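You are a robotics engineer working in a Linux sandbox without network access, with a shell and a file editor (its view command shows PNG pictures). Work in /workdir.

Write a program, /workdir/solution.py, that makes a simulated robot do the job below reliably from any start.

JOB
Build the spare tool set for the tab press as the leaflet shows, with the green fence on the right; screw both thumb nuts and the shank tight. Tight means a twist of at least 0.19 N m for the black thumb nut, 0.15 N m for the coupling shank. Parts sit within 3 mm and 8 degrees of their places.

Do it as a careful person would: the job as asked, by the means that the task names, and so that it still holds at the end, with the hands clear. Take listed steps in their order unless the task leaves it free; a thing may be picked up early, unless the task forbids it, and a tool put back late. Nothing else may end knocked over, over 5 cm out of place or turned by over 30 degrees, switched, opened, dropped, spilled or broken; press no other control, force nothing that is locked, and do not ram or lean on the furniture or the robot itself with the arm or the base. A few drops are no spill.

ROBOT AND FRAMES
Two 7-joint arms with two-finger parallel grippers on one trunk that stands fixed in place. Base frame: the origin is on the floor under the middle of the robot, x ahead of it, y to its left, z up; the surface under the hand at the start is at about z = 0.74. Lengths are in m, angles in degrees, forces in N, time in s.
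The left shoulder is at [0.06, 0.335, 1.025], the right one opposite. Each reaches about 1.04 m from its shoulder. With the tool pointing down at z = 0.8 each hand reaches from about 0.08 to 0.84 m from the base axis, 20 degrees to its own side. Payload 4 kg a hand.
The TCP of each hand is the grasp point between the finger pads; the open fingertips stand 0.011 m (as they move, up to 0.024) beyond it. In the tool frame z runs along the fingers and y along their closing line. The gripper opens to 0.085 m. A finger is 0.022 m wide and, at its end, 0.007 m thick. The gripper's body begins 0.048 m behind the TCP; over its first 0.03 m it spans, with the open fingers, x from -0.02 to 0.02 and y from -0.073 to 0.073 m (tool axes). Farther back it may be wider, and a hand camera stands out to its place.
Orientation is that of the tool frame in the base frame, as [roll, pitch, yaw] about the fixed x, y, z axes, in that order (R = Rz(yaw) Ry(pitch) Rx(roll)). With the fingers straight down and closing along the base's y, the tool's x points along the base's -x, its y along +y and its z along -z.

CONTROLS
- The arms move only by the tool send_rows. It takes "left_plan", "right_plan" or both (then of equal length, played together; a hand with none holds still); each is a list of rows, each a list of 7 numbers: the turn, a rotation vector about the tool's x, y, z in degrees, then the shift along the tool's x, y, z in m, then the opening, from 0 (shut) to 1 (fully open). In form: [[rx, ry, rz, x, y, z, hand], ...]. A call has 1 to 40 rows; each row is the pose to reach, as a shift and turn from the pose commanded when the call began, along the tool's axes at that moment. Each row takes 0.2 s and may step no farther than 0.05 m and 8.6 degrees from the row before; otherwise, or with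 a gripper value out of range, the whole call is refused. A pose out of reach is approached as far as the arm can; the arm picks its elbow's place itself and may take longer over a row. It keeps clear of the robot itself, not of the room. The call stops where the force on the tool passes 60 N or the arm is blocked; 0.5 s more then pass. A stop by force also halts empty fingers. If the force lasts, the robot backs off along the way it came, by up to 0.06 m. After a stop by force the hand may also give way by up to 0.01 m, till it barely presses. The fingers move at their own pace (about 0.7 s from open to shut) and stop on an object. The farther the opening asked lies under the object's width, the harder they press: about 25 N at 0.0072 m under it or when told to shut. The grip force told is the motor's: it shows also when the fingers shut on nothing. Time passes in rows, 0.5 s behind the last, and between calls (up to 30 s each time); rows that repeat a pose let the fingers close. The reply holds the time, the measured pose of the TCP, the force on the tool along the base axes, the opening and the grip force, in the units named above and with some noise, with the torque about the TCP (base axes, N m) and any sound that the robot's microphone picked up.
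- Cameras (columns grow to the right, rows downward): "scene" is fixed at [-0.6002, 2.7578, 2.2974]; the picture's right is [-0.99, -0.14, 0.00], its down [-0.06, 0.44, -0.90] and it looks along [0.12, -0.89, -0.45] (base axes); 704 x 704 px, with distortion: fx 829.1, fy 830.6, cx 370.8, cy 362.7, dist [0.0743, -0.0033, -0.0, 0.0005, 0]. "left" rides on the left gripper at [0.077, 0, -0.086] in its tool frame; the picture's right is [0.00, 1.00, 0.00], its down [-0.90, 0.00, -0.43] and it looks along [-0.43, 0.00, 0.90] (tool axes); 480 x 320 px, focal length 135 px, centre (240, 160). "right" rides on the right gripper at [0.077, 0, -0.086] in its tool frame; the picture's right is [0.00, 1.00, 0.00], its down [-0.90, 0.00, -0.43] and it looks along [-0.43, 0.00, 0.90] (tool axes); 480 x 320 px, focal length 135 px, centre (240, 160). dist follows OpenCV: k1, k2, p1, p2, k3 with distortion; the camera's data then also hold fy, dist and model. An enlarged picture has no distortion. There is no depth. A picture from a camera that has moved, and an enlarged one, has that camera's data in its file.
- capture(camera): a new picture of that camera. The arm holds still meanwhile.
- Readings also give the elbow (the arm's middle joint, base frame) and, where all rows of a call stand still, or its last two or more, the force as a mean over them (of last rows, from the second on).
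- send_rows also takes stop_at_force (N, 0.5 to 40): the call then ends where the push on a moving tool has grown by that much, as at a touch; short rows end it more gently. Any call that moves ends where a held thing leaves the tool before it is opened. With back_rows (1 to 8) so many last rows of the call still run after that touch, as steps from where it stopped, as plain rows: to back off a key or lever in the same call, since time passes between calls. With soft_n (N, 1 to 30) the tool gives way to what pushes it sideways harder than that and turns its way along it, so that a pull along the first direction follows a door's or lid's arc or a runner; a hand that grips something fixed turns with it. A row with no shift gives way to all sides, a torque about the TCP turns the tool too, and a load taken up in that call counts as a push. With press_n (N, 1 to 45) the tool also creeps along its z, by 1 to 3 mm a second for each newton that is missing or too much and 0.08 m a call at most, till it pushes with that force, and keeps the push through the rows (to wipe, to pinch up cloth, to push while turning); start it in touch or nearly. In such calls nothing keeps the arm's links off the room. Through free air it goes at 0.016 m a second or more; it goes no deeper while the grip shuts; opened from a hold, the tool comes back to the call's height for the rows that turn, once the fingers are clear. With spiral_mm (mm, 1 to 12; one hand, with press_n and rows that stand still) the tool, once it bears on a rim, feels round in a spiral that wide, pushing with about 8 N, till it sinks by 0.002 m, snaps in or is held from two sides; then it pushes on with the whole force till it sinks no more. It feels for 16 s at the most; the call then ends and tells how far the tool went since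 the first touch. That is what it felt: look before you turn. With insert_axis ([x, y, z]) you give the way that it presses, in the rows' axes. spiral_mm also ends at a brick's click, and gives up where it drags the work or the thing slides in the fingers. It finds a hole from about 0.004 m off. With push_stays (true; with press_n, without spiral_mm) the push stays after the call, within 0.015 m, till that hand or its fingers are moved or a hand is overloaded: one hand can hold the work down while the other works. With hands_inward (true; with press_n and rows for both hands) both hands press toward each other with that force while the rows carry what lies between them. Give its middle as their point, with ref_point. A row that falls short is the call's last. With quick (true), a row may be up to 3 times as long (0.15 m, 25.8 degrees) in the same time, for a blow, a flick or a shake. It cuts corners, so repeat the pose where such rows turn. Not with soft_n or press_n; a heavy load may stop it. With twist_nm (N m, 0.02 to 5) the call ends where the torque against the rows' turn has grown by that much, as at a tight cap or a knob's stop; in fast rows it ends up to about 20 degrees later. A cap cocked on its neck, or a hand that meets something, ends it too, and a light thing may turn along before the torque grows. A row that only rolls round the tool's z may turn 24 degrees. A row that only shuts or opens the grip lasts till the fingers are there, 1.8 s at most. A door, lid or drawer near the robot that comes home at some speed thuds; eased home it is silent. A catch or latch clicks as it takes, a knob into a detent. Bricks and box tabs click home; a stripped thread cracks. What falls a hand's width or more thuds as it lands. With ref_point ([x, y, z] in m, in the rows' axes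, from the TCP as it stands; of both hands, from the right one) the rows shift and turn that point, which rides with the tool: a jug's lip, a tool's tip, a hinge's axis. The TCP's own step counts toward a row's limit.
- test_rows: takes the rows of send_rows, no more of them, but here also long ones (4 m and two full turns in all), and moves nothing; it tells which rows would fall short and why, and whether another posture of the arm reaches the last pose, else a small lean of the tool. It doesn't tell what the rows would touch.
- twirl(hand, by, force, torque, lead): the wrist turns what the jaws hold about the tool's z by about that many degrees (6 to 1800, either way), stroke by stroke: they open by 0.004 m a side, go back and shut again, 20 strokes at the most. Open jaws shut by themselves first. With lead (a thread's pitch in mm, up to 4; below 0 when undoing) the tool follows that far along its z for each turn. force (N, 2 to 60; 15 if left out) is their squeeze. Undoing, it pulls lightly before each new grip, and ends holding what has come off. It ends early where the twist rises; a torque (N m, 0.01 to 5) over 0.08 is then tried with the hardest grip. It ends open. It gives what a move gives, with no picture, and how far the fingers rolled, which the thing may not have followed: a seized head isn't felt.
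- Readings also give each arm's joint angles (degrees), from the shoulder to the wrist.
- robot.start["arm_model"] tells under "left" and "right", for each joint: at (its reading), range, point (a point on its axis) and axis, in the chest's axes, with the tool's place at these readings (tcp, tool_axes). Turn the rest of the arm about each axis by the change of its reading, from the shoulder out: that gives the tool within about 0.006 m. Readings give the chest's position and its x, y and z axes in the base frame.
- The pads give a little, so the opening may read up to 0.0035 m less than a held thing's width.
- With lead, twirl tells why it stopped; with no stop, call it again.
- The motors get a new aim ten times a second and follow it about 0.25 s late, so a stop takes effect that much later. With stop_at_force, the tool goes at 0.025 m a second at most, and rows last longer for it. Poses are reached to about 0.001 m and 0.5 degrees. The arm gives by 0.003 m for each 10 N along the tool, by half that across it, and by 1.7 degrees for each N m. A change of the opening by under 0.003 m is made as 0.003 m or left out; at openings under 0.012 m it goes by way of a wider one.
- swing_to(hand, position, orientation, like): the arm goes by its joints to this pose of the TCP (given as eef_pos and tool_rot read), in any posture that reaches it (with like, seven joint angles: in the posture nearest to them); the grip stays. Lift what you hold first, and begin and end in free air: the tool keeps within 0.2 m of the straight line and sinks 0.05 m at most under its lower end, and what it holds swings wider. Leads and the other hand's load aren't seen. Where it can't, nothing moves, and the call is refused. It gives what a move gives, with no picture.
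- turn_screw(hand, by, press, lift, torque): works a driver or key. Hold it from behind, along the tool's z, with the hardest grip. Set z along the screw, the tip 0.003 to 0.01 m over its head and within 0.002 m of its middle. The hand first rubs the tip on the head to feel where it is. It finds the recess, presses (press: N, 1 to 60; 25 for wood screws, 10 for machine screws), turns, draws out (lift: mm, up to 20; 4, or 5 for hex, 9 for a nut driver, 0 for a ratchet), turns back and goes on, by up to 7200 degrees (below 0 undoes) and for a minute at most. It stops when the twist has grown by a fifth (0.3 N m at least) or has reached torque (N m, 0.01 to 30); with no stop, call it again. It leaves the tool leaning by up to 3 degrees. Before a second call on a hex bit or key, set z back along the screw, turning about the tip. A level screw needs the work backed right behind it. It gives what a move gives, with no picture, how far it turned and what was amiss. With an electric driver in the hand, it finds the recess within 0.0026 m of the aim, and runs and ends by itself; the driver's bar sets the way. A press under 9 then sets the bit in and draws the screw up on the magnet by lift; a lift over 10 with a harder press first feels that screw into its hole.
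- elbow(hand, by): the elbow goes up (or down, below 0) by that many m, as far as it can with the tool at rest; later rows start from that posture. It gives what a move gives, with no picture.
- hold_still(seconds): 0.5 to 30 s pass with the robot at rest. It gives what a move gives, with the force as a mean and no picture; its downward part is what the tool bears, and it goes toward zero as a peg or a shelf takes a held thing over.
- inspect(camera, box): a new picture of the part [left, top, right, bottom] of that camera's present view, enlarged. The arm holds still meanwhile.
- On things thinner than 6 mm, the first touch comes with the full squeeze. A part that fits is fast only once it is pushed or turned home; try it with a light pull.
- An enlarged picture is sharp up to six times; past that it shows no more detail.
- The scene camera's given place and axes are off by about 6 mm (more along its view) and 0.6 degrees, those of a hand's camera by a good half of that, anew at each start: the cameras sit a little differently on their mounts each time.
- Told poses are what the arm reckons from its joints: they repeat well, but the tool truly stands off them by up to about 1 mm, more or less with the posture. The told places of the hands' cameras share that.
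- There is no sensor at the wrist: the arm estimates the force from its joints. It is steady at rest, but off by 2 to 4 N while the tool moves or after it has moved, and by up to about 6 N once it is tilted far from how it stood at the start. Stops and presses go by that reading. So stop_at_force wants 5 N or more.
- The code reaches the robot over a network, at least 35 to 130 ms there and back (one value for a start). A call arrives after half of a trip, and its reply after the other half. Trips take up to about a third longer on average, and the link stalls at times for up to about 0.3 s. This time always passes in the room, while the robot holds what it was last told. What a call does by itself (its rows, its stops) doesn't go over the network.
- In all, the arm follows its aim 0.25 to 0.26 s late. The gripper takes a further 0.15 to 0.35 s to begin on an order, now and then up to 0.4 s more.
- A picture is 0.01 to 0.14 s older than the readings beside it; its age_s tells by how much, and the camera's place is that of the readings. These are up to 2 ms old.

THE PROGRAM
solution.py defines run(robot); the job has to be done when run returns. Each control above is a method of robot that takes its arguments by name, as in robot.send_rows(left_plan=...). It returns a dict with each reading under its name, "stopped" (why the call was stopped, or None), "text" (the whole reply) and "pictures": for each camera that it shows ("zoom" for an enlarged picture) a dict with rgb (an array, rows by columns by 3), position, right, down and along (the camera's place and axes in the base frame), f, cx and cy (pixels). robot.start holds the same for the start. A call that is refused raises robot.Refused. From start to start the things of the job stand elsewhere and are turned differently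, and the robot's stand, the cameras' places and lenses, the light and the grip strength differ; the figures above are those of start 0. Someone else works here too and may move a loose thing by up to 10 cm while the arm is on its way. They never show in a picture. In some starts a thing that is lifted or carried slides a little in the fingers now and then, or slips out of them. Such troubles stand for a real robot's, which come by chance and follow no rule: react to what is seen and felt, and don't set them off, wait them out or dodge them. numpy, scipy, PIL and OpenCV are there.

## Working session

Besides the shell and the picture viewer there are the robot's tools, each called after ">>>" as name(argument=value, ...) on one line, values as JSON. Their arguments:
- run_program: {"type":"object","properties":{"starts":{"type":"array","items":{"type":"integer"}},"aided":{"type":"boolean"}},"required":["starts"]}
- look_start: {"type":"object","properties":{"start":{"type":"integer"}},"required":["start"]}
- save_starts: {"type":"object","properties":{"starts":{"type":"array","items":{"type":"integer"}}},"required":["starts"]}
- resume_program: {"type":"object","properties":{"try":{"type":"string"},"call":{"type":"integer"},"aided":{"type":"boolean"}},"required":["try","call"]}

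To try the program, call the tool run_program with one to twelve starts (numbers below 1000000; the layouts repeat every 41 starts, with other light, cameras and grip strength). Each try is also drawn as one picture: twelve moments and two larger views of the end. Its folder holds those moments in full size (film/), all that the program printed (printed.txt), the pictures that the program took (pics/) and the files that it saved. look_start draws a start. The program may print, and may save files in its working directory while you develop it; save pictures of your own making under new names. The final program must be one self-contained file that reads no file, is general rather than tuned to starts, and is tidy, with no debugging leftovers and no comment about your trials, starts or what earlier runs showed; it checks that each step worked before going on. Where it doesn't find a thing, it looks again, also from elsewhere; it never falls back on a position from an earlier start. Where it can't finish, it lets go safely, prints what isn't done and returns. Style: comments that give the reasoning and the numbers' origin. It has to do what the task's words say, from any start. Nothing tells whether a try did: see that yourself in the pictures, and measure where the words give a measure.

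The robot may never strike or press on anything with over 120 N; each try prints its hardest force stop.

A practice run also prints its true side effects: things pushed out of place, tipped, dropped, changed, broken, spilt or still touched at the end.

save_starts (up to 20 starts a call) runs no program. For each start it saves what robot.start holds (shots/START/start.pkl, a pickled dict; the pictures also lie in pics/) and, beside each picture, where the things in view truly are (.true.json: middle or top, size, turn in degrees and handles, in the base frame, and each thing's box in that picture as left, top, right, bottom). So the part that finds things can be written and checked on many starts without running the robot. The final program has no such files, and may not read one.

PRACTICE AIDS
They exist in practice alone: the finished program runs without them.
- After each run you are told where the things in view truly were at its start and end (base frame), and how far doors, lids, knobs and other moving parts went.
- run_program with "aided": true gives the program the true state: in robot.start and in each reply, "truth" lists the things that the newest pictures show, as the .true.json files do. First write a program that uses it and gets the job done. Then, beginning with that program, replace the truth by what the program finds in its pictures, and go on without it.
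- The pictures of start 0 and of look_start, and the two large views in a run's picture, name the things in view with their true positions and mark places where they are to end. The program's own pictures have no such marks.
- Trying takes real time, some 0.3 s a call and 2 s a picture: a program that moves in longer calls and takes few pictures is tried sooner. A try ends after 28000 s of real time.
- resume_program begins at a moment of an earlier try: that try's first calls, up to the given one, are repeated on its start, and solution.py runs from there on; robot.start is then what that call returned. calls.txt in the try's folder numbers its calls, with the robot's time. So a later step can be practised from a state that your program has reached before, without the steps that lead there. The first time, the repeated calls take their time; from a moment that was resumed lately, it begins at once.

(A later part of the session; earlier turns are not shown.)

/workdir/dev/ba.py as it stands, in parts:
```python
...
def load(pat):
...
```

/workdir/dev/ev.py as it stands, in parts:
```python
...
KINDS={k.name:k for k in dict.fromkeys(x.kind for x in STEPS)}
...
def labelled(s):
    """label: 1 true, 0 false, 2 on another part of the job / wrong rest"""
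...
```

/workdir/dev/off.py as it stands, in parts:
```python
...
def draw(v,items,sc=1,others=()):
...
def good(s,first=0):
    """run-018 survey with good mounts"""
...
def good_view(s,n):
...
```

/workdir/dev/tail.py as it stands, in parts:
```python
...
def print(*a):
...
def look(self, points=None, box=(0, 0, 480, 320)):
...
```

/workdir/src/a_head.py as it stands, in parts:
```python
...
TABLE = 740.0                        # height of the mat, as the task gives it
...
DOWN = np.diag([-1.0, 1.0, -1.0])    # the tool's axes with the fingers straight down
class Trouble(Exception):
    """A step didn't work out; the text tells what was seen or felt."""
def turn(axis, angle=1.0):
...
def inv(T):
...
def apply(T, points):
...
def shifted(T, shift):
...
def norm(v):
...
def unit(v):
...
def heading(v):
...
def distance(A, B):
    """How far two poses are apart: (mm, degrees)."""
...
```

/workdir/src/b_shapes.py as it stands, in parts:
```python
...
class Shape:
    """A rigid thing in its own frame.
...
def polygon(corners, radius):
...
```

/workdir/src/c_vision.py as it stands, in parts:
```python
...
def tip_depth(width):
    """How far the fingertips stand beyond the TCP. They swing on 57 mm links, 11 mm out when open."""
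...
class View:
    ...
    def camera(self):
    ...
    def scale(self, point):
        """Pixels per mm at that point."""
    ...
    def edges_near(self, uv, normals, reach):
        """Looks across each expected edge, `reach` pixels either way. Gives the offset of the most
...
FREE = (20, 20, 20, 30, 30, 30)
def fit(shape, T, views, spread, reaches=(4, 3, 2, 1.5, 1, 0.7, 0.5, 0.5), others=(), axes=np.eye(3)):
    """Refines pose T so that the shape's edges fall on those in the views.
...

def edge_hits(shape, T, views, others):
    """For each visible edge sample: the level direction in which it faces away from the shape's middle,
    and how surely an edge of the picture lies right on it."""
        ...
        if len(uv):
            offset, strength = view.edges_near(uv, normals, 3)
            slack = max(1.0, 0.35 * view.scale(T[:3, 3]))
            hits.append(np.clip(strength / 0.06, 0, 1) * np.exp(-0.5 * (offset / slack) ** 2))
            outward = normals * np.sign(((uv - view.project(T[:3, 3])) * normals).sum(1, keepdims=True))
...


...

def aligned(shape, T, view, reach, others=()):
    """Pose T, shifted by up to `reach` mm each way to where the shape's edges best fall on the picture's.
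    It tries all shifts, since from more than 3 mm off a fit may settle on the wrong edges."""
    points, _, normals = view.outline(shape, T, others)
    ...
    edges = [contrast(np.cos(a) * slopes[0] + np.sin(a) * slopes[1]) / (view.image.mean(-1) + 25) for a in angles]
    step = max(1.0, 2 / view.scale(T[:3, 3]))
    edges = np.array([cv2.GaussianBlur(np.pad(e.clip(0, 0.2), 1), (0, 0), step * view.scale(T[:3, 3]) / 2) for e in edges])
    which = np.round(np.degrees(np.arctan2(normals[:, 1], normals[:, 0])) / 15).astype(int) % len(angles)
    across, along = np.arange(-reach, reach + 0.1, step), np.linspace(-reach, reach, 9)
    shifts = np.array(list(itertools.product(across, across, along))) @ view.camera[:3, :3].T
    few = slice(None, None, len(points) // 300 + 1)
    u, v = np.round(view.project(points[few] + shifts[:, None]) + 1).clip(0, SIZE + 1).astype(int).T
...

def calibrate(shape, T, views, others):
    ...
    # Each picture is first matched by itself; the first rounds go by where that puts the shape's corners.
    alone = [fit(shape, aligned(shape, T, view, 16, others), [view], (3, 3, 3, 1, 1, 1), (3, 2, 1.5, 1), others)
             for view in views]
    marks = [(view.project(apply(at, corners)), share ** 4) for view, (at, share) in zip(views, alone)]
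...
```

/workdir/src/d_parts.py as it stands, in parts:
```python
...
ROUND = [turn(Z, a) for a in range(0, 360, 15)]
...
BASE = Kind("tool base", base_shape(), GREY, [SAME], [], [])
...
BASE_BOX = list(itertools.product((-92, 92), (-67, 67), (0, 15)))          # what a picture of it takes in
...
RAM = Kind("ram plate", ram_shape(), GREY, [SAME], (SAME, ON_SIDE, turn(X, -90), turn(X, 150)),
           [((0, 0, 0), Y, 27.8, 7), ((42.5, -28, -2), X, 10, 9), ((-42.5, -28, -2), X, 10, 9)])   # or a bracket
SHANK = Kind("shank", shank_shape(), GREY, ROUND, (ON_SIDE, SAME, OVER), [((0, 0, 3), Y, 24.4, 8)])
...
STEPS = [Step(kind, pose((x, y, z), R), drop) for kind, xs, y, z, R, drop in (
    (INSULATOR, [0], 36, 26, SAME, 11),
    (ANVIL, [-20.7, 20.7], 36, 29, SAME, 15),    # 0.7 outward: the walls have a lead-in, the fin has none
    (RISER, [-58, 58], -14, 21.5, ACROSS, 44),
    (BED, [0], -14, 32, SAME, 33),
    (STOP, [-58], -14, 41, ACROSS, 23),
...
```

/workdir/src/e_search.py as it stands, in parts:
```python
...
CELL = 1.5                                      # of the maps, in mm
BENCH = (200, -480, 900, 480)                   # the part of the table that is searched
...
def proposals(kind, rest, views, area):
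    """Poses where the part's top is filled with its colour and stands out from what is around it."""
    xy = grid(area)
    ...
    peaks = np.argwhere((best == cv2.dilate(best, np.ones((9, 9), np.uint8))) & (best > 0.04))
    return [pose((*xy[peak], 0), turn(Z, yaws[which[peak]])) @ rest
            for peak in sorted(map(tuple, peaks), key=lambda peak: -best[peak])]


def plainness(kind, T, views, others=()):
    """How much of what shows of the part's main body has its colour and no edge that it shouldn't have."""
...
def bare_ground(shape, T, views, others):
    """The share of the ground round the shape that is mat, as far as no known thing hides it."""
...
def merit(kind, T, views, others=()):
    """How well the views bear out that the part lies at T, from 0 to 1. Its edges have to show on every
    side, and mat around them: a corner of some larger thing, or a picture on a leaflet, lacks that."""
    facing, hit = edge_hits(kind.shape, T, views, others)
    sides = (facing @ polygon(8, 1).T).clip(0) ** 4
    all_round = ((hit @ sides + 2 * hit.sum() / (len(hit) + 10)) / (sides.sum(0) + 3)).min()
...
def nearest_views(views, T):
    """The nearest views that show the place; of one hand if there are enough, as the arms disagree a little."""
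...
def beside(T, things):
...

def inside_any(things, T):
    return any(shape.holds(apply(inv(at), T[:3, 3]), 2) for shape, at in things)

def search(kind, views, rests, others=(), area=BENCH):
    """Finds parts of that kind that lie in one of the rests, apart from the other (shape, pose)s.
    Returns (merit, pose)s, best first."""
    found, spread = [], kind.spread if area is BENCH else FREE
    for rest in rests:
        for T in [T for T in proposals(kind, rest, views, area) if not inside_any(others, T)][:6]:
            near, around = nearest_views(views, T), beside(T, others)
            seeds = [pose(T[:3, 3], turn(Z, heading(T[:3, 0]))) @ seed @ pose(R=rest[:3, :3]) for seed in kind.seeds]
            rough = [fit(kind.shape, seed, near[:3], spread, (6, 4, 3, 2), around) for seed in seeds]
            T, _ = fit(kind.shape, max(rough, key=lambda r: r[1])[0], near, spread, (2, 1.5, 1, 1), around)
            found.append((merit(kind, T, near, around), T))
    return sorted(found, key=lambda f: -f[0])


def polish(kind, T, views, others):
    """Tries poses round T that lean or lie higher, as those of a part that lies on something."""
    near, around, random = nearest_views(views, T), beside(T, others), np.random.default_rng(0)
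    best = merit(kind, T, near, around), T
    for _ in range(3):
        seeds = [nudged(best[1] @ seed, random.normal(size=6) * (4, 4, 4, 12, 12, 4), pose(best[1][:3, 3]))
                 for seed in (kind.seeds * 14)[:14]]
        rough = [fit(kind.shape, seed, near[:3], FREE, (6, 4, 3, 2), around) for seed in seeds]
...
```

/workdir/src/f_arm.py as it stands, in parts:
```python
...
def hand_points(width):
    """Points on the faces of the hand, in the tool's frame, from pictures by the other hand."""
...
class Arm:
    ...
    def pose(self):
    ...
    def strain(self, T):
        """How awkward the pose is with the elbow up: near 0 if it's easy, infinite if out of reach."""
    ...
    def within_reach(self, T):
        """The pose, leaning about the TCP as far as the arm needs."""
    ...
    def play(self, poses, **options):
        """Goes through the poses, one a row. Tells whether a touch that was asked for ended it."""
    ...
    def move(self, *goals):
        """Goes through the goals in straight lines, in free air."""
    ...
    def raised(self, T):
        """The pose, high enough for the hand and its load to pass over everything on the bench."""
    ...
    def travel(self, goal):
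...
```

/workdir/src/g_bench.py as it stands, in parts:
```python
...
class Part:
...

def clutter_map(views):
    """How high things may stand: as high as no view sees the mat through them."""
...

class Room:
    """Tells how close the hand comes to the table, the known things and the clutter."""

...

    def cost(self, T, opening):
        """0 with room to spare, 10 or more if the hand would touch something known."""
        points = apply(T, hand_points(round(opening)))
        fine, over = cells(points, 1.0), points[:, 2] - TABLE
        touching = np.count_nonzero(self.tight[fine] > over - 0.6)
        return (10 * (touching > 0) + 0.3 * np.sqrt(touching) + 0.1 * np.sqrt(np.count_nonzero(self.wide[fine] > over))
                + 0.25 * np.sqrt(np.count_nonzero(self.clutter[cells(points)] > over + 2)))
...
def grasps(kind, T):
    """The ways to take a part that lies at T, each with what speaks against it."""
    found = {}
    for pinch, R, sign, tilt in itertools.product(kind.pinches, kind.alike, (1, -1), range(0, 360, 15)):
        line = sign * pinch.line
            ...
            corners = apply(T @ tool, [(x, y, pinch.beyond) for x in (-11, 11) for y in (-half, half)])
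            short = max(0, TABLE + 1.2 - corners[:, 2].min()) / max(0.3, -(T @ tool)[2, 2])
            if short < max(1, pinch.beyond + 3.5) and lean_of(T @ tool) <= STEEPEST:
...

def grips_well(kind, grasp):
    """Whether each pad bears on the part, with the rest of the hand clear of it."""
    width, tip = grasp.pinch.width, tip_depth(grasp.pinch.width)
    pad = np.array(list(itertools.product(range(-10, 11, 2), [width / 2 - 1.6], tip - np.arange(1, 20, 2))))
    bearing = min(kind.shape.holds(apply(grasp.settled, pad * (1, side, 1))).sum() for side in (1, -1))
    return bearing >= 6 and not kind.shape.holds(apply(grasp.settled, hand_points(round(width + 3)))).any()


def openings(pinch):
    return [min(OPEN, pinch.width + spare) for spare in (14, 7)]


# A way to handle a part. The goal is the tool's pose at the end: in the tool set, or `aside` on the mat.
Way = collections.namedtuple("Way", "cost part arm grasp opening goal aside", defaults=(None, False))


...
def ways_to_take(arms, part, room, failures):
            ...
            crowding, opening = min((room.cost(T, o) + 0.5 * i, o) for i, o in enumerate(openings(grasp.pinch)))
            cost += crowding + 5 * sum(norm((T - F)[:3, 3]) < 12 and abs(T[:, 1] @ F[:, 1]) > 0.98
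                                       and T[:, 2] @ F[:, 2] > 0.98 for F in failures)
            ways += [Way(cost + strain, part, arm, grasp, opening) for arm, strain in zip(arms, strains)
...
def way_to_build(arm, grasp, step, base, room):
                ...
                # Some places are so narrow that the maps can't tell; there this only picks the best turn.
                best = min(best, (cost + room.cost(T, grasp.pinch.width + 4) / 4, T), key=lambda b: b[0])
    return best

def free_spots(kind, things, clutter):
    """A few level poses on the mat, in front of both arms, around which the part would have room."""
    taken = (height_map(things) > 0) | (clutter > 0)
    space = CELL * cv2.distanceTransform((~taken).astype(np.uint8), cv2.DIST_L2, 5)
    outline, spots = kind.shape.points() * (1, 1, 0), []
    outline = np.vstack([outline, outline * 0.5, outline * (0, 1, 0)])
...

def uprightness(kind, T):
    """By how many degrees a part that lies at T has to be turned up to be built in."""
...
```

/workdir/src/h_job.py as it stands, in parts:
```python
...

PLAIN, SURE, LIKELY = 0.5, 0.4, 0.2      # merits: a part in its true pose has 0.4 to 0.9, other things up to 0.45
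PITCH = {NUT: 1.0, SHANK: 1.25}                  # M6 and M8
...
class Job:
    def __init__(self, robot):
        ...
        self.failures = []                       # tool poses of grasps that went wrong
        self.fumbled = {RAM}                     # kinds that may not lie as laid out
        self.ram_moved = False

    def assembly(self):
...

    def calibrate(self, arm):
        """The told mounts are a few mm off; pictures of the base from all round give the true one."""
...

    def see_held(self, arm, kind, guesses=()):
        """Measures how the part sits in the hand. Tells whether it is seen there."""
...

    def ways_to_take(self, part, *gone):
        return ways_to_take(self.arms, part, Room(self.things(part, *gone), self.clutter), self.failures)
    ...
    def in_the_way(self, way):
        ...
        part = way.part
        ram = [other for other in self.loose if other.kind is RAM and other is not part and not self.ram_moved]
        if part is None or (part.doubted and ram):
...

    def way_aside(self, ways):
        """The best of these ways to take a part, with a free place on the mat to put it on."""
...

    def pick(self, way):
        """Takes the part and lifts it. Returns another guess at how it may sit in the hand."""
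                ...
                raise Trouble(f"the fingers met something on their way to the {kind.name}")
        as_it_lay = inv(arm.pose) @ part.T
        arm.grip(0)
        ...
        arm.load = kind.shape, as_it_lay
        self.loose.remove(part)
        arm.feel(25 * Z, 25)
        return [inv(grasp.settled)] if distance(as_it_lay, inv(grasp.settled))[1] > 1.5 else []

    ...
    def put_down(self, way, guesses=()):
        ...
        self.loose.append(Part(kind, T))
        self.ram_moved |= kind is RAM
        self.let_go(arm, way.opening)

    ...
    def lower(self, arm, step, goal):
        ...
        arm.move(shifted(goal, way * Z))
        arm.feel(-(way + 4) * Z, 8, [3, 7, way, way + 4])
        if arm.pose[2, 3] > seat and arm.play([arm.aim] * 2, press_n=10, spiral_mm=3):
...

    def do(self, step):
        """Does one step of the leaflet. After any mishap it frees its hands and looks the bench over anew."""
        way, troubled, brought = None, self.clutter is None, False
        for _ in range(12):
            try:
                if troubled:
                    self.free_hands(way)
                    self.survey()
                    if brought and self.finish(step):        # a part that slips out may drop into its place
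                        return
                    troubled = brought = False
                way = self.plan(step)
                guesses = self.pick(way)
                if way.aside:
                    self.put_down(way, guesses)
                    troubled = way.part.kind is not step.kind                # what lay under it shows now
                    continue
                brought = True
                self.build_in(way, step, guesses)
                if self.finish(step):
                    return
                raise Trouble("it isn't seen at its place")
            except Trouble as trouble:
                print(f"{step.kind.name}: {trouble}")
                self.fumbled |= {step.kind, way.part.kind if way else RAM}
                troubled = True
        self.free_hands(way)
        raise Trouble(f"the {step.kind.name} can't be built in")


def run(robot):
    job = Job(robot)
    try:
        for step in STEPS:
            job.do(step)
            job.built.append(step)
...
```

```bash
cd /workdir; python3 - <<'E'
p='/workdir/src/c_vision.py'; s=open(p).read()
s=s.replace('''def aligned(shape, T, view, reach, others=()):
    """Pose T, shifted by up to `reach` mm each way to where the shape's edges best fall on the picture's.
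    It tries all shifts, since from more than 3 mm off a fit may settle on the wrong edges."""''','''def aligned(shape, T, view, others=(), rises=(0,)):
    """Pose T, shifted by up to 16 mm sideways, and by one of the rises, to where the shape's edges best fall
    on the picture's. It tries all shifts, since from over 3 mm off a fit may settle on the wrong edges."""''')
s=s.replace('''    step = max(1.0, 2 / view.scale(T[:3, 3]))
    edges = np.array([cv2.GaussianBlur(np.pad(e.clip(0, 0.2), 1), (0, 0), step * view.scale(T[:3, 3]) / 2) for e in edges])
''','''    edges = np.array([cv2.GaussianBlur(np.pad(e.clip(0, 0.2), 1), (0, 0), view.scale(T[:3, 3]) / 2) for e in edges])
''')
s=s.replace('''    across, along = np.arange(-reach, reach + 0.1, step), np.linspace(-reach, reach, 9)
    shifts = np.array(list(itertools.product(across, across, along))) @ view.camera[:3, :3].T
''','''    shifts = np.array(list(itertools.product(range(-16, 17), range(-16, 17), rises)))
''')
s=s.replace('''    alone = [fit(shape, aligned(shape, T, view, 16, others), [view], (3, 3, 3, 1, 1, 1), (3, 2, 1.5, 1), others)
             for view in views]''','''    alone = [fit(shape, aligned(shape, T, view, others, range(-16, 17, 4)), [view], (3, 3, 3, 1, 1, 1),
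                 (3, 2, 1.5, 1), others) for view in views]''')
open(p,'w').write(s)
p='/workdir/src/e_search.py'; s=open(p).read()
s+='''def refit(kind, T, views, spread, others):
    """Pose T, made good by close views. Returns its merit in the last of them, and the pose."""
    seeds = [T, aligned(kind.shape, T, views[-1], others)]
    seeds = [seed @ pose(R=R) for seed in seeds for R in ROUND[:4 if kind is SHANK else 1]]     # for its hexagon
    spread = np.minimum(spread, (20, 20, 1.5, 3, 3, 20))         # views from one side tell depth and tilt poorly
    fits = [fit(kind.shape, seed, views, spread, (4, 3, 2, 1.5, 1, 0.7, 0.5), others)[0] for seed in seeds]
    return max(((merit(kind, T, views[-1:], others), T) for T in fits), key=lambda found: found[0])


'''
open(p,'w').write(s)
E
cat > dev/t24.py <<'E'
src=open('/workdir/dev/ev.py').read().split("if __name__")[0]; exec(src)
res=collections.defaultdict(list)
for s in map(int,sys.argv[1:]):
    V,B=good(s); L,tr=labelled(s); best={}
    for x in L:
        if x[5]==1 and x[4]>best.get(x[6],[0]*5)[4]: best[x[6]]=x
    lines=open(f'/workdir/runs/018_start{s}/log.txt').read().split('\n'); prev=None; seen=set()
    for i,l in enumerate(lines):
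        m=re.match(r' +merit v(\d+) (.*?) (\d\.\d+) at \[(.*?)\]',l)
        if not m or lines[i+1].startswith('see_placed'): continue
        n,k,p=int(m.group(1)),KINDS[m.group(2)],np.array(m.group(4).split(),float)
        c=[(j,x) for j,x in best.items() if x[0] is k and norm(x[3][:2,3]-p[:2])<14]
        if not c: continue
        j,x=c[0]; v=good_view(s,n); second=prev and prev[0]==j and n-prev[1].n<=3
        if (j,bool(second)) in seen: continue
        seen.add((j,bool(second)))
        others=[(BASE.shape,B)]+[(y[0].shape,y[3]) for jj,y in best.items() if jj!=j and y[0] is RAM and False]
        mm,T=refit(k,prev[2] if second else x[3],[prev[1],v] if second else [v],k.spread,others)
        res[k.name,int(bool(second))].append((round(mm*100),s,n)); prev=(j,v,T)
pickle.dump(dict(res),open(f'/tmp/r{sys.argv[1]}.pk','wb'))
E
export OMP_NUM_THREADS=1 OPENBLAS_NUM_THREADS=1; (python3 dev/t24.py 1 2 3 4 8 9 & python3 dev/t24.py 10 12 13 14 17 & wait) 2>&1|tail; python3 - <<'E'
import pickle
a,b=(pickle.load(open(f'/tmp/r{i}.pk','rb')) for i in (1,10))
for k in sorted(set(a)|set(b)):
    v=sorted(a.get(k,[])+b.get(k,[])); print(k,len(v),'med',v[len(v)//2][0],v[:4])
E
python3 dev/t22.py | awk '{print $3,$4,$5,$6}' | tr '\n' ' '
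```

```text
('anvil', 0) 22 med 69 [(19, 4, 132), (22, 10, 227), (22, 12, 106), (27, 14, 87)]
('anvil', 1) 20 med 66 [(0, 14, 90), (1, 2, 90), (1, 17, 109), (42, 2, 216)]
('bed', 0) 10 med 88 [(79, 14, 299), (84, 8, 229), (85, 12, 216), (86, 4, 489)]
('bed', 1) 10 med 75 [(4, 12, 219), (65, 4, 492), (68, 2, 345), (69, 14, 302)]
('end stop', 0) 9 med 66 [(41, 12, 324), (54, 17, 278), (59, 14, 319), (65, 9, 277)]
('end stop', 1) 9 med 68 [(35, 17, 281), (41, 14, 322), (60, 8, 251), (62, 10, 653)]
('guard', 0) 3 med 52 [(25, 17, 610), (52, 12, 608), (66, 9, 609)]
('guard', 1) 3 med 53 [(32, 17, 613), (53, 12, 611), (64, 9, 612)]
('insulator', 0) 11 med 75 [(59, 3, 66), (65, 14, 66), (71, 2, 68), (74, 1, 68)]
('insulator', 1) 11 med 69 [(0, 10, 71), (1, 4, 71), (63, 9, 71), (65, 17, 71)]
('ram plate', 0) 11 med 61 [(25, 9, 167), (57, 13, 272), (58, 2, 691), (59, 1, 167)]
('ram plate', 1) 9 med 46 [(28, 1, 170), (35, 17, 209), (39, 2, 694), (46, 10, 390)]
('riser bar', 0) 20 med 75 [(45, 17, 187), (62, 12, 195), (63, 9, 146), (66, 8, 210)]
('riser bar', 1) 19 med 68 [(0, 3, 196), (26, 17, 190), (37, 17, 171), (49, 12, 198)]
('shank', 0) 6 med 48 [(40, 9, 553), (45, 4, 938), (46, 17, 515), (48, 10, 1017)]
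('shank', 1) 5 med 34 [(28, 9, 556), (28, 10, 1020), (34, 17, 518), (53, 12, 558)]
('side fence', 0) 9 med 67 [(29, 17, 297), (51, 8, 267), (58, 10, 669), (62, 3, 293)]
('side fence', 1) 8 med 62 [(34, 17, 300), (55, 14, 343), (56, 4, 532), (61, 12, 346)]
('sleeve', 0) 14 med 72 [(64, 10, 963), (66, 17, 454), (71, 3, 499), (71, 12, 515)]
('sleeve', 1) 13 med 69 [(55, 4, 802), (63, 2, 590), (66, 3, 523), (67, 12, 499)]
('slotted clamp', 0) 18 med 80 [(54, 12, 383), (54, 17, 316), (61, 8, 286), (67, 14, 379)]
('slotted clamp', 1) 18 med 65 [(0, 9, 318), (46, 17, 319), (52, 8, 308), (52, 14, 382)]
('thumb nut', 0) 17 med 77 [(69, 17, 405), (70, 4, 588), (73, 8, 392), (74, 2, 442)]
('thumb nut', 1) 16 med 75 [(64, 2, 445), (64, 17, 408), (65, 14, 403), (71, 3, 406)]
[0.84 0.84 0.84 0.84] [0.81 0.81 0.81 0.81] [0.82 0.82 0.82 0.82] [0.8 0.8 0.8 0.8] [0.87 0.87 0.87 0.87] [0.82 0.82 0.82 0.82] [0.8 0.8 0.8 0.8] [0.81 0.81 0.81 0.81] [0.84 0.84 0.84 0.84] [0.85 0.85 0.84 0.84] [0.85 0.85 0.85 0.85] [0.83 0.83 0.83 0.83] [0.86 0.86 0.86 0.86] [0.81 0.81 0.81 0.81] [0.82 0.82 0.82 0.81] [0.82 0.82 0.82 0.82] [0.84 0.84 0.84 0.84] [0.75 0.75 0.75 0.75] [0.85 0.85 0.85 0.85] [0.81 0.81 0.81 0.81] [0.85 0.85 0.85 0.85] [0.76 0.76 0.76 0.76] 
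```

```bash
cd /workdir; python3 - <<'E'
s=open('/workdir/dev/t24.py').read()
s=s.replace("res[k.name,int(bool(second))].append","""if (s,n) in SHOW: im=draw(v,[(k.shape,T)]); cv2.putText(im,f'{s}:{n} {mm:.2f} pl {plainness(k,T,[v],others):.2f} gr {bare_ground(k.shape,T,[v],others):.2f}',(3,14),0,0.5,(0,255,255),1); cv2.imwrite(f'/tmp/s{s}_{n}.png',im)
        res[k.name,int(bool(second))].append""").replace("res=coll","SHOW=[(4,132),(10,227),(12,106),(14,87),(17,190),(17,297),(17,610),(9,167),(9,556)]\nres=coll")
open('/tmp/t24b.py','w').write(s)
E
export OMP_NUM_THREADS=1; (python3 /tmp/t24b.py 4 10 12 & python3 /tmp/t24b.py 14 17 9 & wait); python3 dev/mont.py 3 1 /tmp/s*_*.png
```

```text
(no output)
```

View /tmp/v.png

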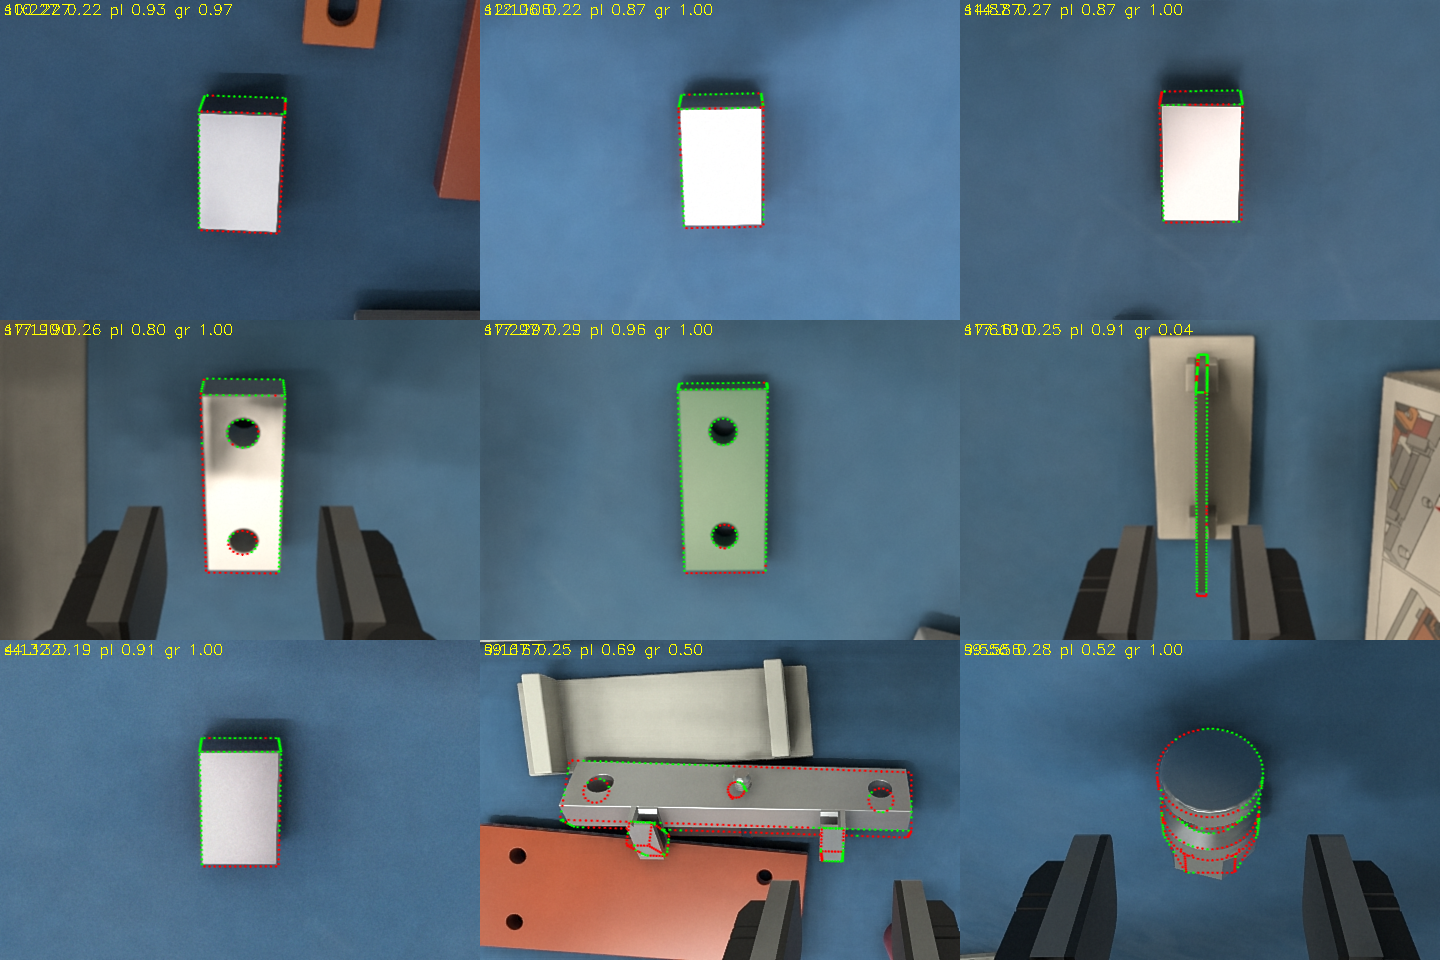

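```bash
cd /workdir; python3 - <<'E'
p='/workdir/src/c_vision.py'; s=open(p).read()
s=s.replace('''def edge_hits(shape, T, views, others):''','''def edge_hits(shape, T, views, others, slack_mm):''')
s=s.replace('''            offset, strength = view.edges_near(uv, normals, 3)
            slack = max(1.0, 0.35 * view.scale(T[:3, 3]))
''','''            slack = max(1.0, slack_mm * view.scale(T[:3, 3]))
            offset, strength = view.edges_near(uv, normals, max(3, 1.5 * slack))
''')
s=s.replace("edge_hits(shape, T, views, others)\n    expected","edge_hits(shape, T, views, others, 0.35)\n    expected")
open(p,'w').write(s)
p='/workdir/src/e_search.py'; s=open(p).read()
s=s.replace("    facing, hit = edge_hits(kind.shape, T, views, others)\n","    facing, hit = edge_hits(kind.shape, T, views, others, 0.6)       # the shapes leave out the chamfers\n")
open(p,'w').write(s)
E
export OMP_NUM_THREADS=1 OPENBLAS_NUM_THREADS=1; (python3 dev/t24.py 1 2 3 4 8 9 & python3 dev/t24.py 10 12 13 14 17 & wait) 2>&1|tail; python3 - <<'E'
import pickle
a,b=(pickle.load(open(f'/tmp/r{i}.pk','rb')) for i in (1,10))
for k in sorted(set(a)|set(b)):
    v=sorted(a.get(k,[])+b.get(k,[])); print(k[0][-5:],k[1],[x[0] for x in v[:5]],end='; ')
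E
```

```text
anvil 0 [48, 48, 50, 50, 60]; anvil 1 [1, 1, 1, 62, 64]; bed 0 [80, 84, 86, 86, 87]; bed 1 [4, 65, 69, 69, 75];  stop 0 [67, 75, 77, 80, 81];  stop 1 [58, 63, 75, 76, 80]; guard 0 [30, 64, 70]; guard 1 [36, 61, 67]; lator 0 [67, 80, 83, 84, 84]; lator 1 [0, 1, 79, 80, 81]; plate 0 [31, 60, 61, 62, 63]; plate 1 [33, 42, 48, 48, 49]; r bar 0 [69, 74, 79, 79, 80]; r bar 1 [0, 50, 62, 69, 71]; shank 0 [50, 54, 55, 56, 64]; shank 1 [40, 40, 43, 62, 69]; fence 0 [55, 74, 78, 80, 81]; fence 1 [59, 74, 77, 77, 78]; leeve 0 [67, 67, 71, 72, 72]; leeve 1 [64, 68, 69, 71, 71]; clamp 0 [58, 59, 76, 79, 80]; clamp 1 [0, 68, 69, 71, 71]; b nut 0 [75, 77, 79, 79, 80]; b nut 1 [74, 74, 75, 76, 78]; 
```

```bash
cd /workdir; python3 - <<'E'
p='/workdir/src/e_search.py'; s=open(p).read()
s=s.replace('''    """Poses where the part's top is filled with its colour and stands out from what is around it."""''','''    """(Score, pose)s where the part's top is filled with its colour and stands out from what is around it."""''')
s=s.replace('''    return [pose((*xy[peak], 0), turn(Z, yaws[which[peak]])) @ rest
            for peak in sorted(map(tuple, peaks), key=lambda peak: -best[peak])]
''','''    return [(best[peak], pose((*xy[peak], 0), turn(Z, yaws[which[peak]])) @ rest) for peak in map(tuple, peaks)]
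''')
i=s.index('def inside_any('); j=s.index('def polish(')
s=s[:i]+'''def search(kind, views, rests, others=(), area=BENCH):
    """Finds parts of that kind, apart from the other (shape, pose)s, that lie in one of the rests: on the
    mat or, given the base's area, at any height on that. Returns (merit, pose)s, best first."""
    lifts, most, spread = ([0], 6, kind.spread) if area is BENCH else (range(15, 80, 8), 12, FREE)
    found = []
    for rest in rests:
        places = []
        for _, T in sorted((proposal for z in lifts for proposal in proposals(kind, shifted(rest, z * Z), views, area)),
                           key=lambda proposal: -proposal[0]):
            if len(places) < most and not any(shape.holds(apply(inv(at), T[:3, 3]), 2) for shape, at in others):
                places += [T] * (sum(norm((T - other)[:2, 3]) < 10 for other in places) < 2)
        for T in places:
            near, around = nearest_views(views, T), beside(T, others)
            seeds = [pose(T[:3, 3], turn(Z, heading(T[:3, 0]))) @ seed @ pose(R=rest[:3, :3]) for seed in kind.seeds]
            rough = [fit(kind.shape, seed, near[:3], spread, (6, 4, 3, 2), around) for seed in seeds]
            T, _ = fit(kind.shape, max(rough, key=lambda r: r[1])[0], near, spread, (2, 1.5, 1, 1), around)
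            found.append((merit(kind, T, near, around), T))
    return sorted(found, key=lambda f: -f[0])


'''+s[j:]
open(p,'w').write(s)

p='/workdir/src/g_bench.py'; s=open(p).read()
s=s.replace('''    def cost(self, T, opening):
        """0 with room to spare, 10 or more if the hand would touch something known."""
        points = apply(T, hand_points(round(opening)))
        fine, over = cells(points, 1.0), points[:, 2] - TABLE
        touching = np.count_nonzero(self.tight[fine] > over - 0.6)
        return (10 * (touching > 0) + 0.3''','''    def cost(self, T, opening):
        """0 with room to spare, BLOCKED or more if the hand would touch something known."""
        points = apply(T, hand_points(round(opening)))
        fine, over = cells(points, 1.0), points[:, 2] - TABLE
        touching = np.count_nonzero(self.tight[fine] > over - 0.6)
        return (BLOCKED * (touching > 0) + 0.3''')
s=s.replace('''class Room:
''','''BLOCKED = 50                                     # the cost of a way that isn't worth trying; an easy one has 0 to 5


class Room:
''')
s=s.replace("            short = max(0, TABLE + 1.2 - corners[:, 2].min())","            short = max(0, floor + 1.2 - corners[:, 2].min())")
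s=s.replace("    found = {}\n    for pinch, R, sign","    found, floor = {}, max(TABLE, apply(T, kind.shape.points())[:, 2].min())\n    for pinch, R, sign")
i=s.index('def grips_well('); j=s.index('def openings(')
s=s[:i]+'''def grips_well(kind, grasp):
    """Whether each pad bears on the part, with the rest of the hand clear of it."""
    width, tip = grasp.pinch.width, tip_depth(grasp.pinch.width)

    def bearing(T, depths):
        pad = np.stack(np.meshgrid(range(-10, 11, 2), width / 2 - np.array(depths), tip - np.arange(1, 20, 2)), -1)
        return min(kind.shape.holds(apply(T, pad * (1, side, 1))).any(0).sum() for side in (1, -1))

    # Of pads that lean, the higher one may pass over a flat part; it needs 4 mm of it, or 22 of these points.
    caught = distance(grasp.tool, grasp.settled)[1] < 1 or bearing(grasp.tool, [1, 3, 5]) >= 22
    return (caught and bearing(grasp.settled, [1.6]) >= 6
            and not kind.shape.holds(apply(grasp.settled, hand_points(round(width + 3)))).any())


'''+s[j:]
s=s.replace('''            cost += crowding + 5 * sum(norm((T - F)[:3, 3]) < 12 and abs(T[:, 1] @ F[:, 1]) > 0.98
                                       and T[:, 2] @ F[:, 2] > 0.98 for F in failures)''','''            cost += crowding + BLOCKED / 2 * sum(norm((T - F)[:3, 3]) < 12 and abs(T[:, 1] @ F[:, 1]) > 0.98
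                                                 and T[:, 2] @ F[:, 2] > 0.98 for F in failures)''')
s=s.replace("(cost + room.cost(T, grasp.pinch.width + 4) / 4, T)","(cost + room.cost(T, grasp.pinch.width + 4) / 16, T)")
s=s.replace('''def free_spots(kind, things, clutter):
    """A few level poses on the mat, in front of both arms, around which the part would have room."""
    taken = (height_map(things) > 0) | (clutter > 0)
    space = CELL * cv2.distanceTransform((~taken).astype(np.uint8), cv2.DIST_L2, 5)
''','''def free_space(heights):
    """A map of how far it is to the nearest thing."""
    return CELL * cv2.distanceTransform((heights == 0).astype(np.uint8), cv2.DIST_L2, 5)


def free_spots(kind, things, clutter):
    """A few level poses on the mat, in front of both arms, around which the part would have room."""
    space = free_space(np.maximum(height_map(things), clutter))
''')
s=s.replace('''def uprightness(kind, T):''','''def way_to_drag(arms, part, things, clutter):
    """The best way to press the shut fingers on a part that leaves them no room, and slide it into the open."""
    heights, room = np.maximum(height_map(things), clutter), Room(things, clutter)
    space, outline = free_space(heights), apply(part.T, part.kind.shape.samples[:, :3])
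    top = max((part.T[:3, 3] + z * Z for z in np.arange(0, 40, 0.5)),
              key=lambda point: point[2] * part.kind.shape.holds(apply(inv(part.T), point)))
    slides = []
    for direction in np.c_[polygon(16, 1), np.zeros(16)]:
        lengths = np.arange(0, 130, 5)
        path = outline + lengths[:, None, None] * direction
        hits = (heights[cells(path)] > outline[:, 2].min() - TABLE + 3).sum(1)
        for length, points, worst in list(zip(lengths, path, np.maximum.accumulate(hits) - hits[0]))[4:]:
            far = norm(points.mean(0)[:2] - (450, 0))
            slides.append((worst / 2 + max(0, 22 - space[cells(points)].min()) + length / 40 + far / 100, length * direction))
    ways = []
    for cost, shift in sorted(slides, key=lambda slide: slide[0])[:40:4]:
        for arm, roll in itertools.product(arms, range(0, 360, 30)):
            tool = arm.within_reach(pose(top + tip_depth(0) * Z, turn(Z, roll) @ DOWN))
            tool = backed(pose(top, tool[:3, :3]), tip_depth(0) - 1)
            more = max(arm.strain(T) + room.cost(T, 0) for T in (shifted(tool, k * shift) for k in (0, 0.5, 1)))
            grasp = Grasp(None, inv(part.T) @ tool, None, False)
            ways.append(Way(cost + more, part, arm, grasp, 0, shifted(tool, shift), True))
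    return cheapest(ways)


def uprightness(kind, T):''')
open(p,'w').write(s)

p='/workdir/src/h_job.py'; s=open(p).read()
s=s.replace("PLAIN, SURE, LIKELY = 0.5, 0.4, 0.2      # merits: a part in its true pose has 0.4 to 0.9, other things up to 0.45",
"PLAIN, SURE, LIKELY = 0.45, 0.3, 0.15            # merits: a part in full view has 0.45 to 0.9, other things up to 0.35")
i=s.index('    def calibrate(self'); j=s.index('    def see_held(')
s=s[:i]+'''    def views_of_base(self, arm):
        """Close pictures of the base from all round."""
        self.use(arm)
        away = (self.base[:3, 3] - arm.shoulder) * (1, 1, 0)
        frame = pose(self.base[:3, 3] - unit(away) * max(0, norm(away) - 600), turn(Z, heading(away)))
        views = []
        for place, lean, roll in (((-60, 0, 190), (0, 0, 0), 180), ((30, 0, 140), (0, 0, 0), 100),
                                  ((0, -30, 150), (0, -18, 0), 45), ((0, 50, 150), (-20, 0, 0), 150),
                                  ((0, -50, 150), (20, 0, 0), 220), ((0, 0, 140), (0, 0, 0), 300)):
            arm.travel(arm.raised(frame @ pose(place, turn(lean) @ turn(Z, roll) @ DOWN)))
            views.append(arm.look(apply(self.base, BASE_BOX)))
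        return views

    def calibrate(self, arm):
        """The told mounts are a few mm off; pictures of the base from all round give the true one."""
        arm.base, before = None, arm.mount.copy()
        T, share = calibrate(BASE.shape, self.base, self.views_of_base(arm), self.assembly()[1:])
        if share < (0.5 if self.built else 0.62):                    # a true match with the bare base has 0.75
            arm.mount[:] = before
            raise Trouble("the base isn't seen well enough")
        self.base = arm.base = T

    def take_stock(self, views):
        """First takes the parts that are plainly there as laid out. The rest are then sought among those:
        in every way that they can lie, then leaning on something, and on the base."""
        needed = collections.Counter(step.kind for step in STEPS[len(self.built):])
        clutter, self.loose, found = clutter_map(views), [], []

        def take(parts, least):
            for part in parts:
                doubts = [m for kind, at, m in self.doubts if kind is part.kind and norm(at - part.T[:3, 3]) < 6]
                part.merit, part.doubted = min([part.merit] + doubts), bool(doubts)
            found.extend(parts)
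            for part in sorted(found, key=lambda part: -part.merit):
                taken = any(part.holds(other) or other.holds(part) for other in self.loose)
                if needed[part.kind] and part.merit >= least and not taken:
                    needed[part.kind] -= 1
                    self.loose.append(part)
            self.clutter = without(clutter, self.things())

        def leaning(kind, views, rough):
            # Leaning poses fit more things by chance, so they count for less.
            return [Part(kind, T, score * (1 if kind is RAM else 0.9), FREE)
                    for score, T in (polish(kind, T, views, self.things()) for T in rough)]

        take([Part(kind, T, score) for kind in needed if kind not in self.fumbled
              for score, T in search(kind, views, kind.rests[:1], self.assembly())], PLAIN)
        parts = []
        for kind, count in (+needed).items():
            these = search(kind, views, kind.rests if kind in self.fumbled else kind.rests[:1], self.things())
            parts += [Part(kind, T, score) for score, T in these]
            if kind is RAM or (kind in self.fumbled and sum(score > PLAIN + 0.1 for score, _ in these) < count):
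                parts += leaning(kind, views, [T for _, T in these[:count + 2]])
        take(parts, PLAIN)
        lost = [kind for kind in +needed if kind in self.carried]
        if lost:
            close = self.views_of_base(min(self.arms, key=lambda arm: norm(arm.shoulder - self.base[:3, 3])))
            corners = apply(self.base, BASE_BOX)[:, :2]
            area = (*corners.min(0) - 60, *corners.max(0) + 60)
            for kind in lost:
                these = search(kind, close, kind.rests, self.things(), area)
                found += leaning(kind, close, [T for _, T in these[:3]])
        take([], LIKELY)

'''+s[j:]
s=s.replace("""        self.fumbled = {RAM}                     # kinds that may not lie as laid out
        self.ram_moved = False
""","""        self.fumbled = {RAM}                     # kinds that may not lie as laid out
        self.carried = set()                     # kinds that have been picked up
""")
s=s.replace("and other is not part and not self.ram_moved]","and other is not part and RAM not in self.carried]")
s=s.replace("        self.ram_moved |= kind is RAM\n","")
i=s.index('    def ways_to_take(self'); j=s.index('    def way_aside(')
s=s[:i]+'''    def ways_to_take(self, part):
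        return ways_to_take(self.arms, part, Room(self.things(part), self.clutter), self.failures)

    def plan(self, step):
        """The best way to go on with the step. The part may have to be put down first: to turn it up,
        to bring it into reach or to change hands. Or another part has to be moved out of its way."""
        set_room = Room(self.assembly(), self.clutter * 0)
        strays = [part for part in self.loose if lies_on(part.thing, self.assembly()[0])]
        ways = {part: self.ways_to_take(part) for part in strays or self.loose if part.kind is step.kind}
        options = []
        for these, arm in itertools.product(ways.values(), self.arms):
            for way in [way for way in these if way.grasp.final and way.arm is arm][:12]:
                more, goal = way_to_build(arm, way.grasp, step, self.base, set_room)
                options.append(way._replace(cost=way.cost + more + 0.5 * arm.parked, goal=goal))
        if cheapest(options).cost > 7:
            options += [self.way_aside(these) for these in ways.values()]
        best = cheapest(options)
        others = self.in_the_way(best) if ways or not strays else strays
        for other in others:
            aside = self.way_aside(self.ways_to_take(other))
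            if aside.cost < BLOCKED:
                return aside
        if best.cost >= BLOCKED:
            best = cheapest([way_to_drag(self.arms, part, self.things(part), self.clutter) for part in ways or strays])
        if best.cost >= BLOCKED:
            raise Trouble(f"no way is found to take the {step.kind.name}" if ways else f"no {step.kind.name} is found")
        return best

    def in_the_way(self, way):
        """The loose parts that lie on the way's part, or that leave the fingers no room at it."""
        part = way.part
        ram = [other for other in self.loose if other.kind is RAM and other is not part and RAM not in self.carried]
        if part is None or (part.doubted and ram):
            return ram                           # it is large enough to hide a part
        near = [other for other in self.loose if other is not part and distance(other.T, part.T)[0] < 170]
        return [other for other in near if lies_on(other.thing, part.thing)] + [
            other for other in near
            if Room([other.thing], self.clutter * 0).cost(part.T @ way.grasp.tool, way.opening) >= BLOCKED]

'''+s[j:]
i=s.index('    def pick(self'); j=s.index('        as_it_lay = inv(arm.pose) @ part.T')
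s=s[:i]+'''    def approach(self, way, short=0):
        """Brings the fingers to the part, or that many mm short of it, and looks twice on the way."""
        part, arm, tool, kind, views = way.part, way.arm, backed(way.grasp.tool, short), way.part.kind, []
        self.use(arm)
        arm.opening = way.opening
        arm.travel(arm.raised(backed(part.T @ tool, 30)))
        for back in (30, 0):
            # The second look, from close by, also tells whether the part still lies there.
            views.append(arm.look(around(kind.shape, part.T, 12)))
            score, T = refit(kind, part.T, views, part.spread, self.things(part))
            if score < (LIKELY if part.doubted or not back else SURE):
                self.doubts.append((kind, part.T[:3, 3], max(score, LIKELY)))
                self.failures.append(part.T @ tool)
                raise Trouble(f"the {kind.name} isn't seen where it was")
            if not back and distance(T, part.T)[0] > 5:
                raise Trouble(f"the {kind.name} has been moved")
            part.T, goal = T, backed(T @ tool, back)
            arm.move(shifted(goal, Z * (arm.aim[2, 3] - goal[2, 3])) if back else backed(goal, 30))
            shift = (goal - arm.aim)[:3, 3]
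            if arm.feel(shift, 10, () if back else [32]) < norm(shift) - 3:
                self.failures.append(T @ tool)
                arm.move(shifted(arm.aim, -unit(shift) * 25))
                raise Trouble(f"the fingers met something on their way to the {kind.name}")

    def drag(self, way):
        """Presses on the part and slides it along; the pads grip it better than the mat does."""
        arm, shift = way.arm, (way.goal - way.part.T @ way.grasp.tool)[:3, 3]
        self.approach(way, 8)
        arm.feel(14 * arm.aim[:3, 2], 6, [8])
        arm.play([shifted(arm.aim, k * shift) for k in np.linspace(0, 1, int(norm(shift) / 4) + 1)], press_n=8)
        arm.feel(25 * Z, 15)

    def pick(self, way):
        """Takes the part and lifts it. Returns another guess at how it may sit in the hand."""
        part, arm, grasp, kind = way.part, way.arm, way.grasp, way.part.kind
        self.approach(way)
'''+s[j:]
s=s.replace("        self.loose.remove(part)\n","        self.loose.remove(part)\n        self.carried.add(kind)\n")
s=s.replace("arm.feel(-(way + 4) * Z, 8, [3, 7, way, way + 4])","arm.feel(-(way + 10) * Z, 8, [3, 7, way, way + 4, way + 8])")
i=s.index('    def do(self'); j=s.index('def run(')
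s=s[:i]+'''    def do(self, step):
        """Does one step of the leaflet. After any mishap it frees its hands and looks the bench over anew."""
        way, troubled, brought = None, self.clutter is None, False
        for _ in range(16):
            try:
                if troubled:
                    self.free_hands(way)
                    self.survey()
                    if brought and self.finish(step):        # a part that slips out may drop into its place
                        self.clutter = None
                        return
                    brought = False
                way = self.plan(step)
                # Where a part was dragged, or another was moved off it, the bench looks different.
                troubled = way.grasp.pinch is None or way.part.kind is not step.kind
                if way.grasp.pinch is None:
                    self.fumbled.add(way.part.kind)
                    self.drag(way)
                elif way.aside:
                    self.put_down(way, self.pick(way))
                else:
                    guesses, brought = self.pick(way), True
                    self.build_in(way, step, guesses)
                    if self.finish(step):
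                        return
                    raise Trouble("it isn't seen at its place")
            except Trouble as trouble:
                print(f"{step.kind.name}: {trouble}")
                self.fumbled |= {step.kind, way.part.kind if way else RAM}
                troubled = True
        self.free_hands(way)
        raise Trouble(f"the {step.kind.name} can't be built in")


'''+s[j:]
open(p,'w').write(s)

p='/workdir/src/g_bench.py'; s=open(p).read()
s=s.replace('''def clutter_map(views):''','''def lies_on(upper, lower):
    """Whether the one (shape, pose) lies over the main body of the other."""
    shape, T = lower
    body = Shape()
    body.corners = shape.corners[:1]
    top = height_map([(body, T)])
    return np.count_nonzero((height_map([upper]) > top + 3) & (grown(-top, 1) < 0)) > 8


def clutter_map(views):''')
open(p,'w').write(s)
E
grep -n "ram_moved" src/*.py dev/tail.py
```

```text
(no output)
```

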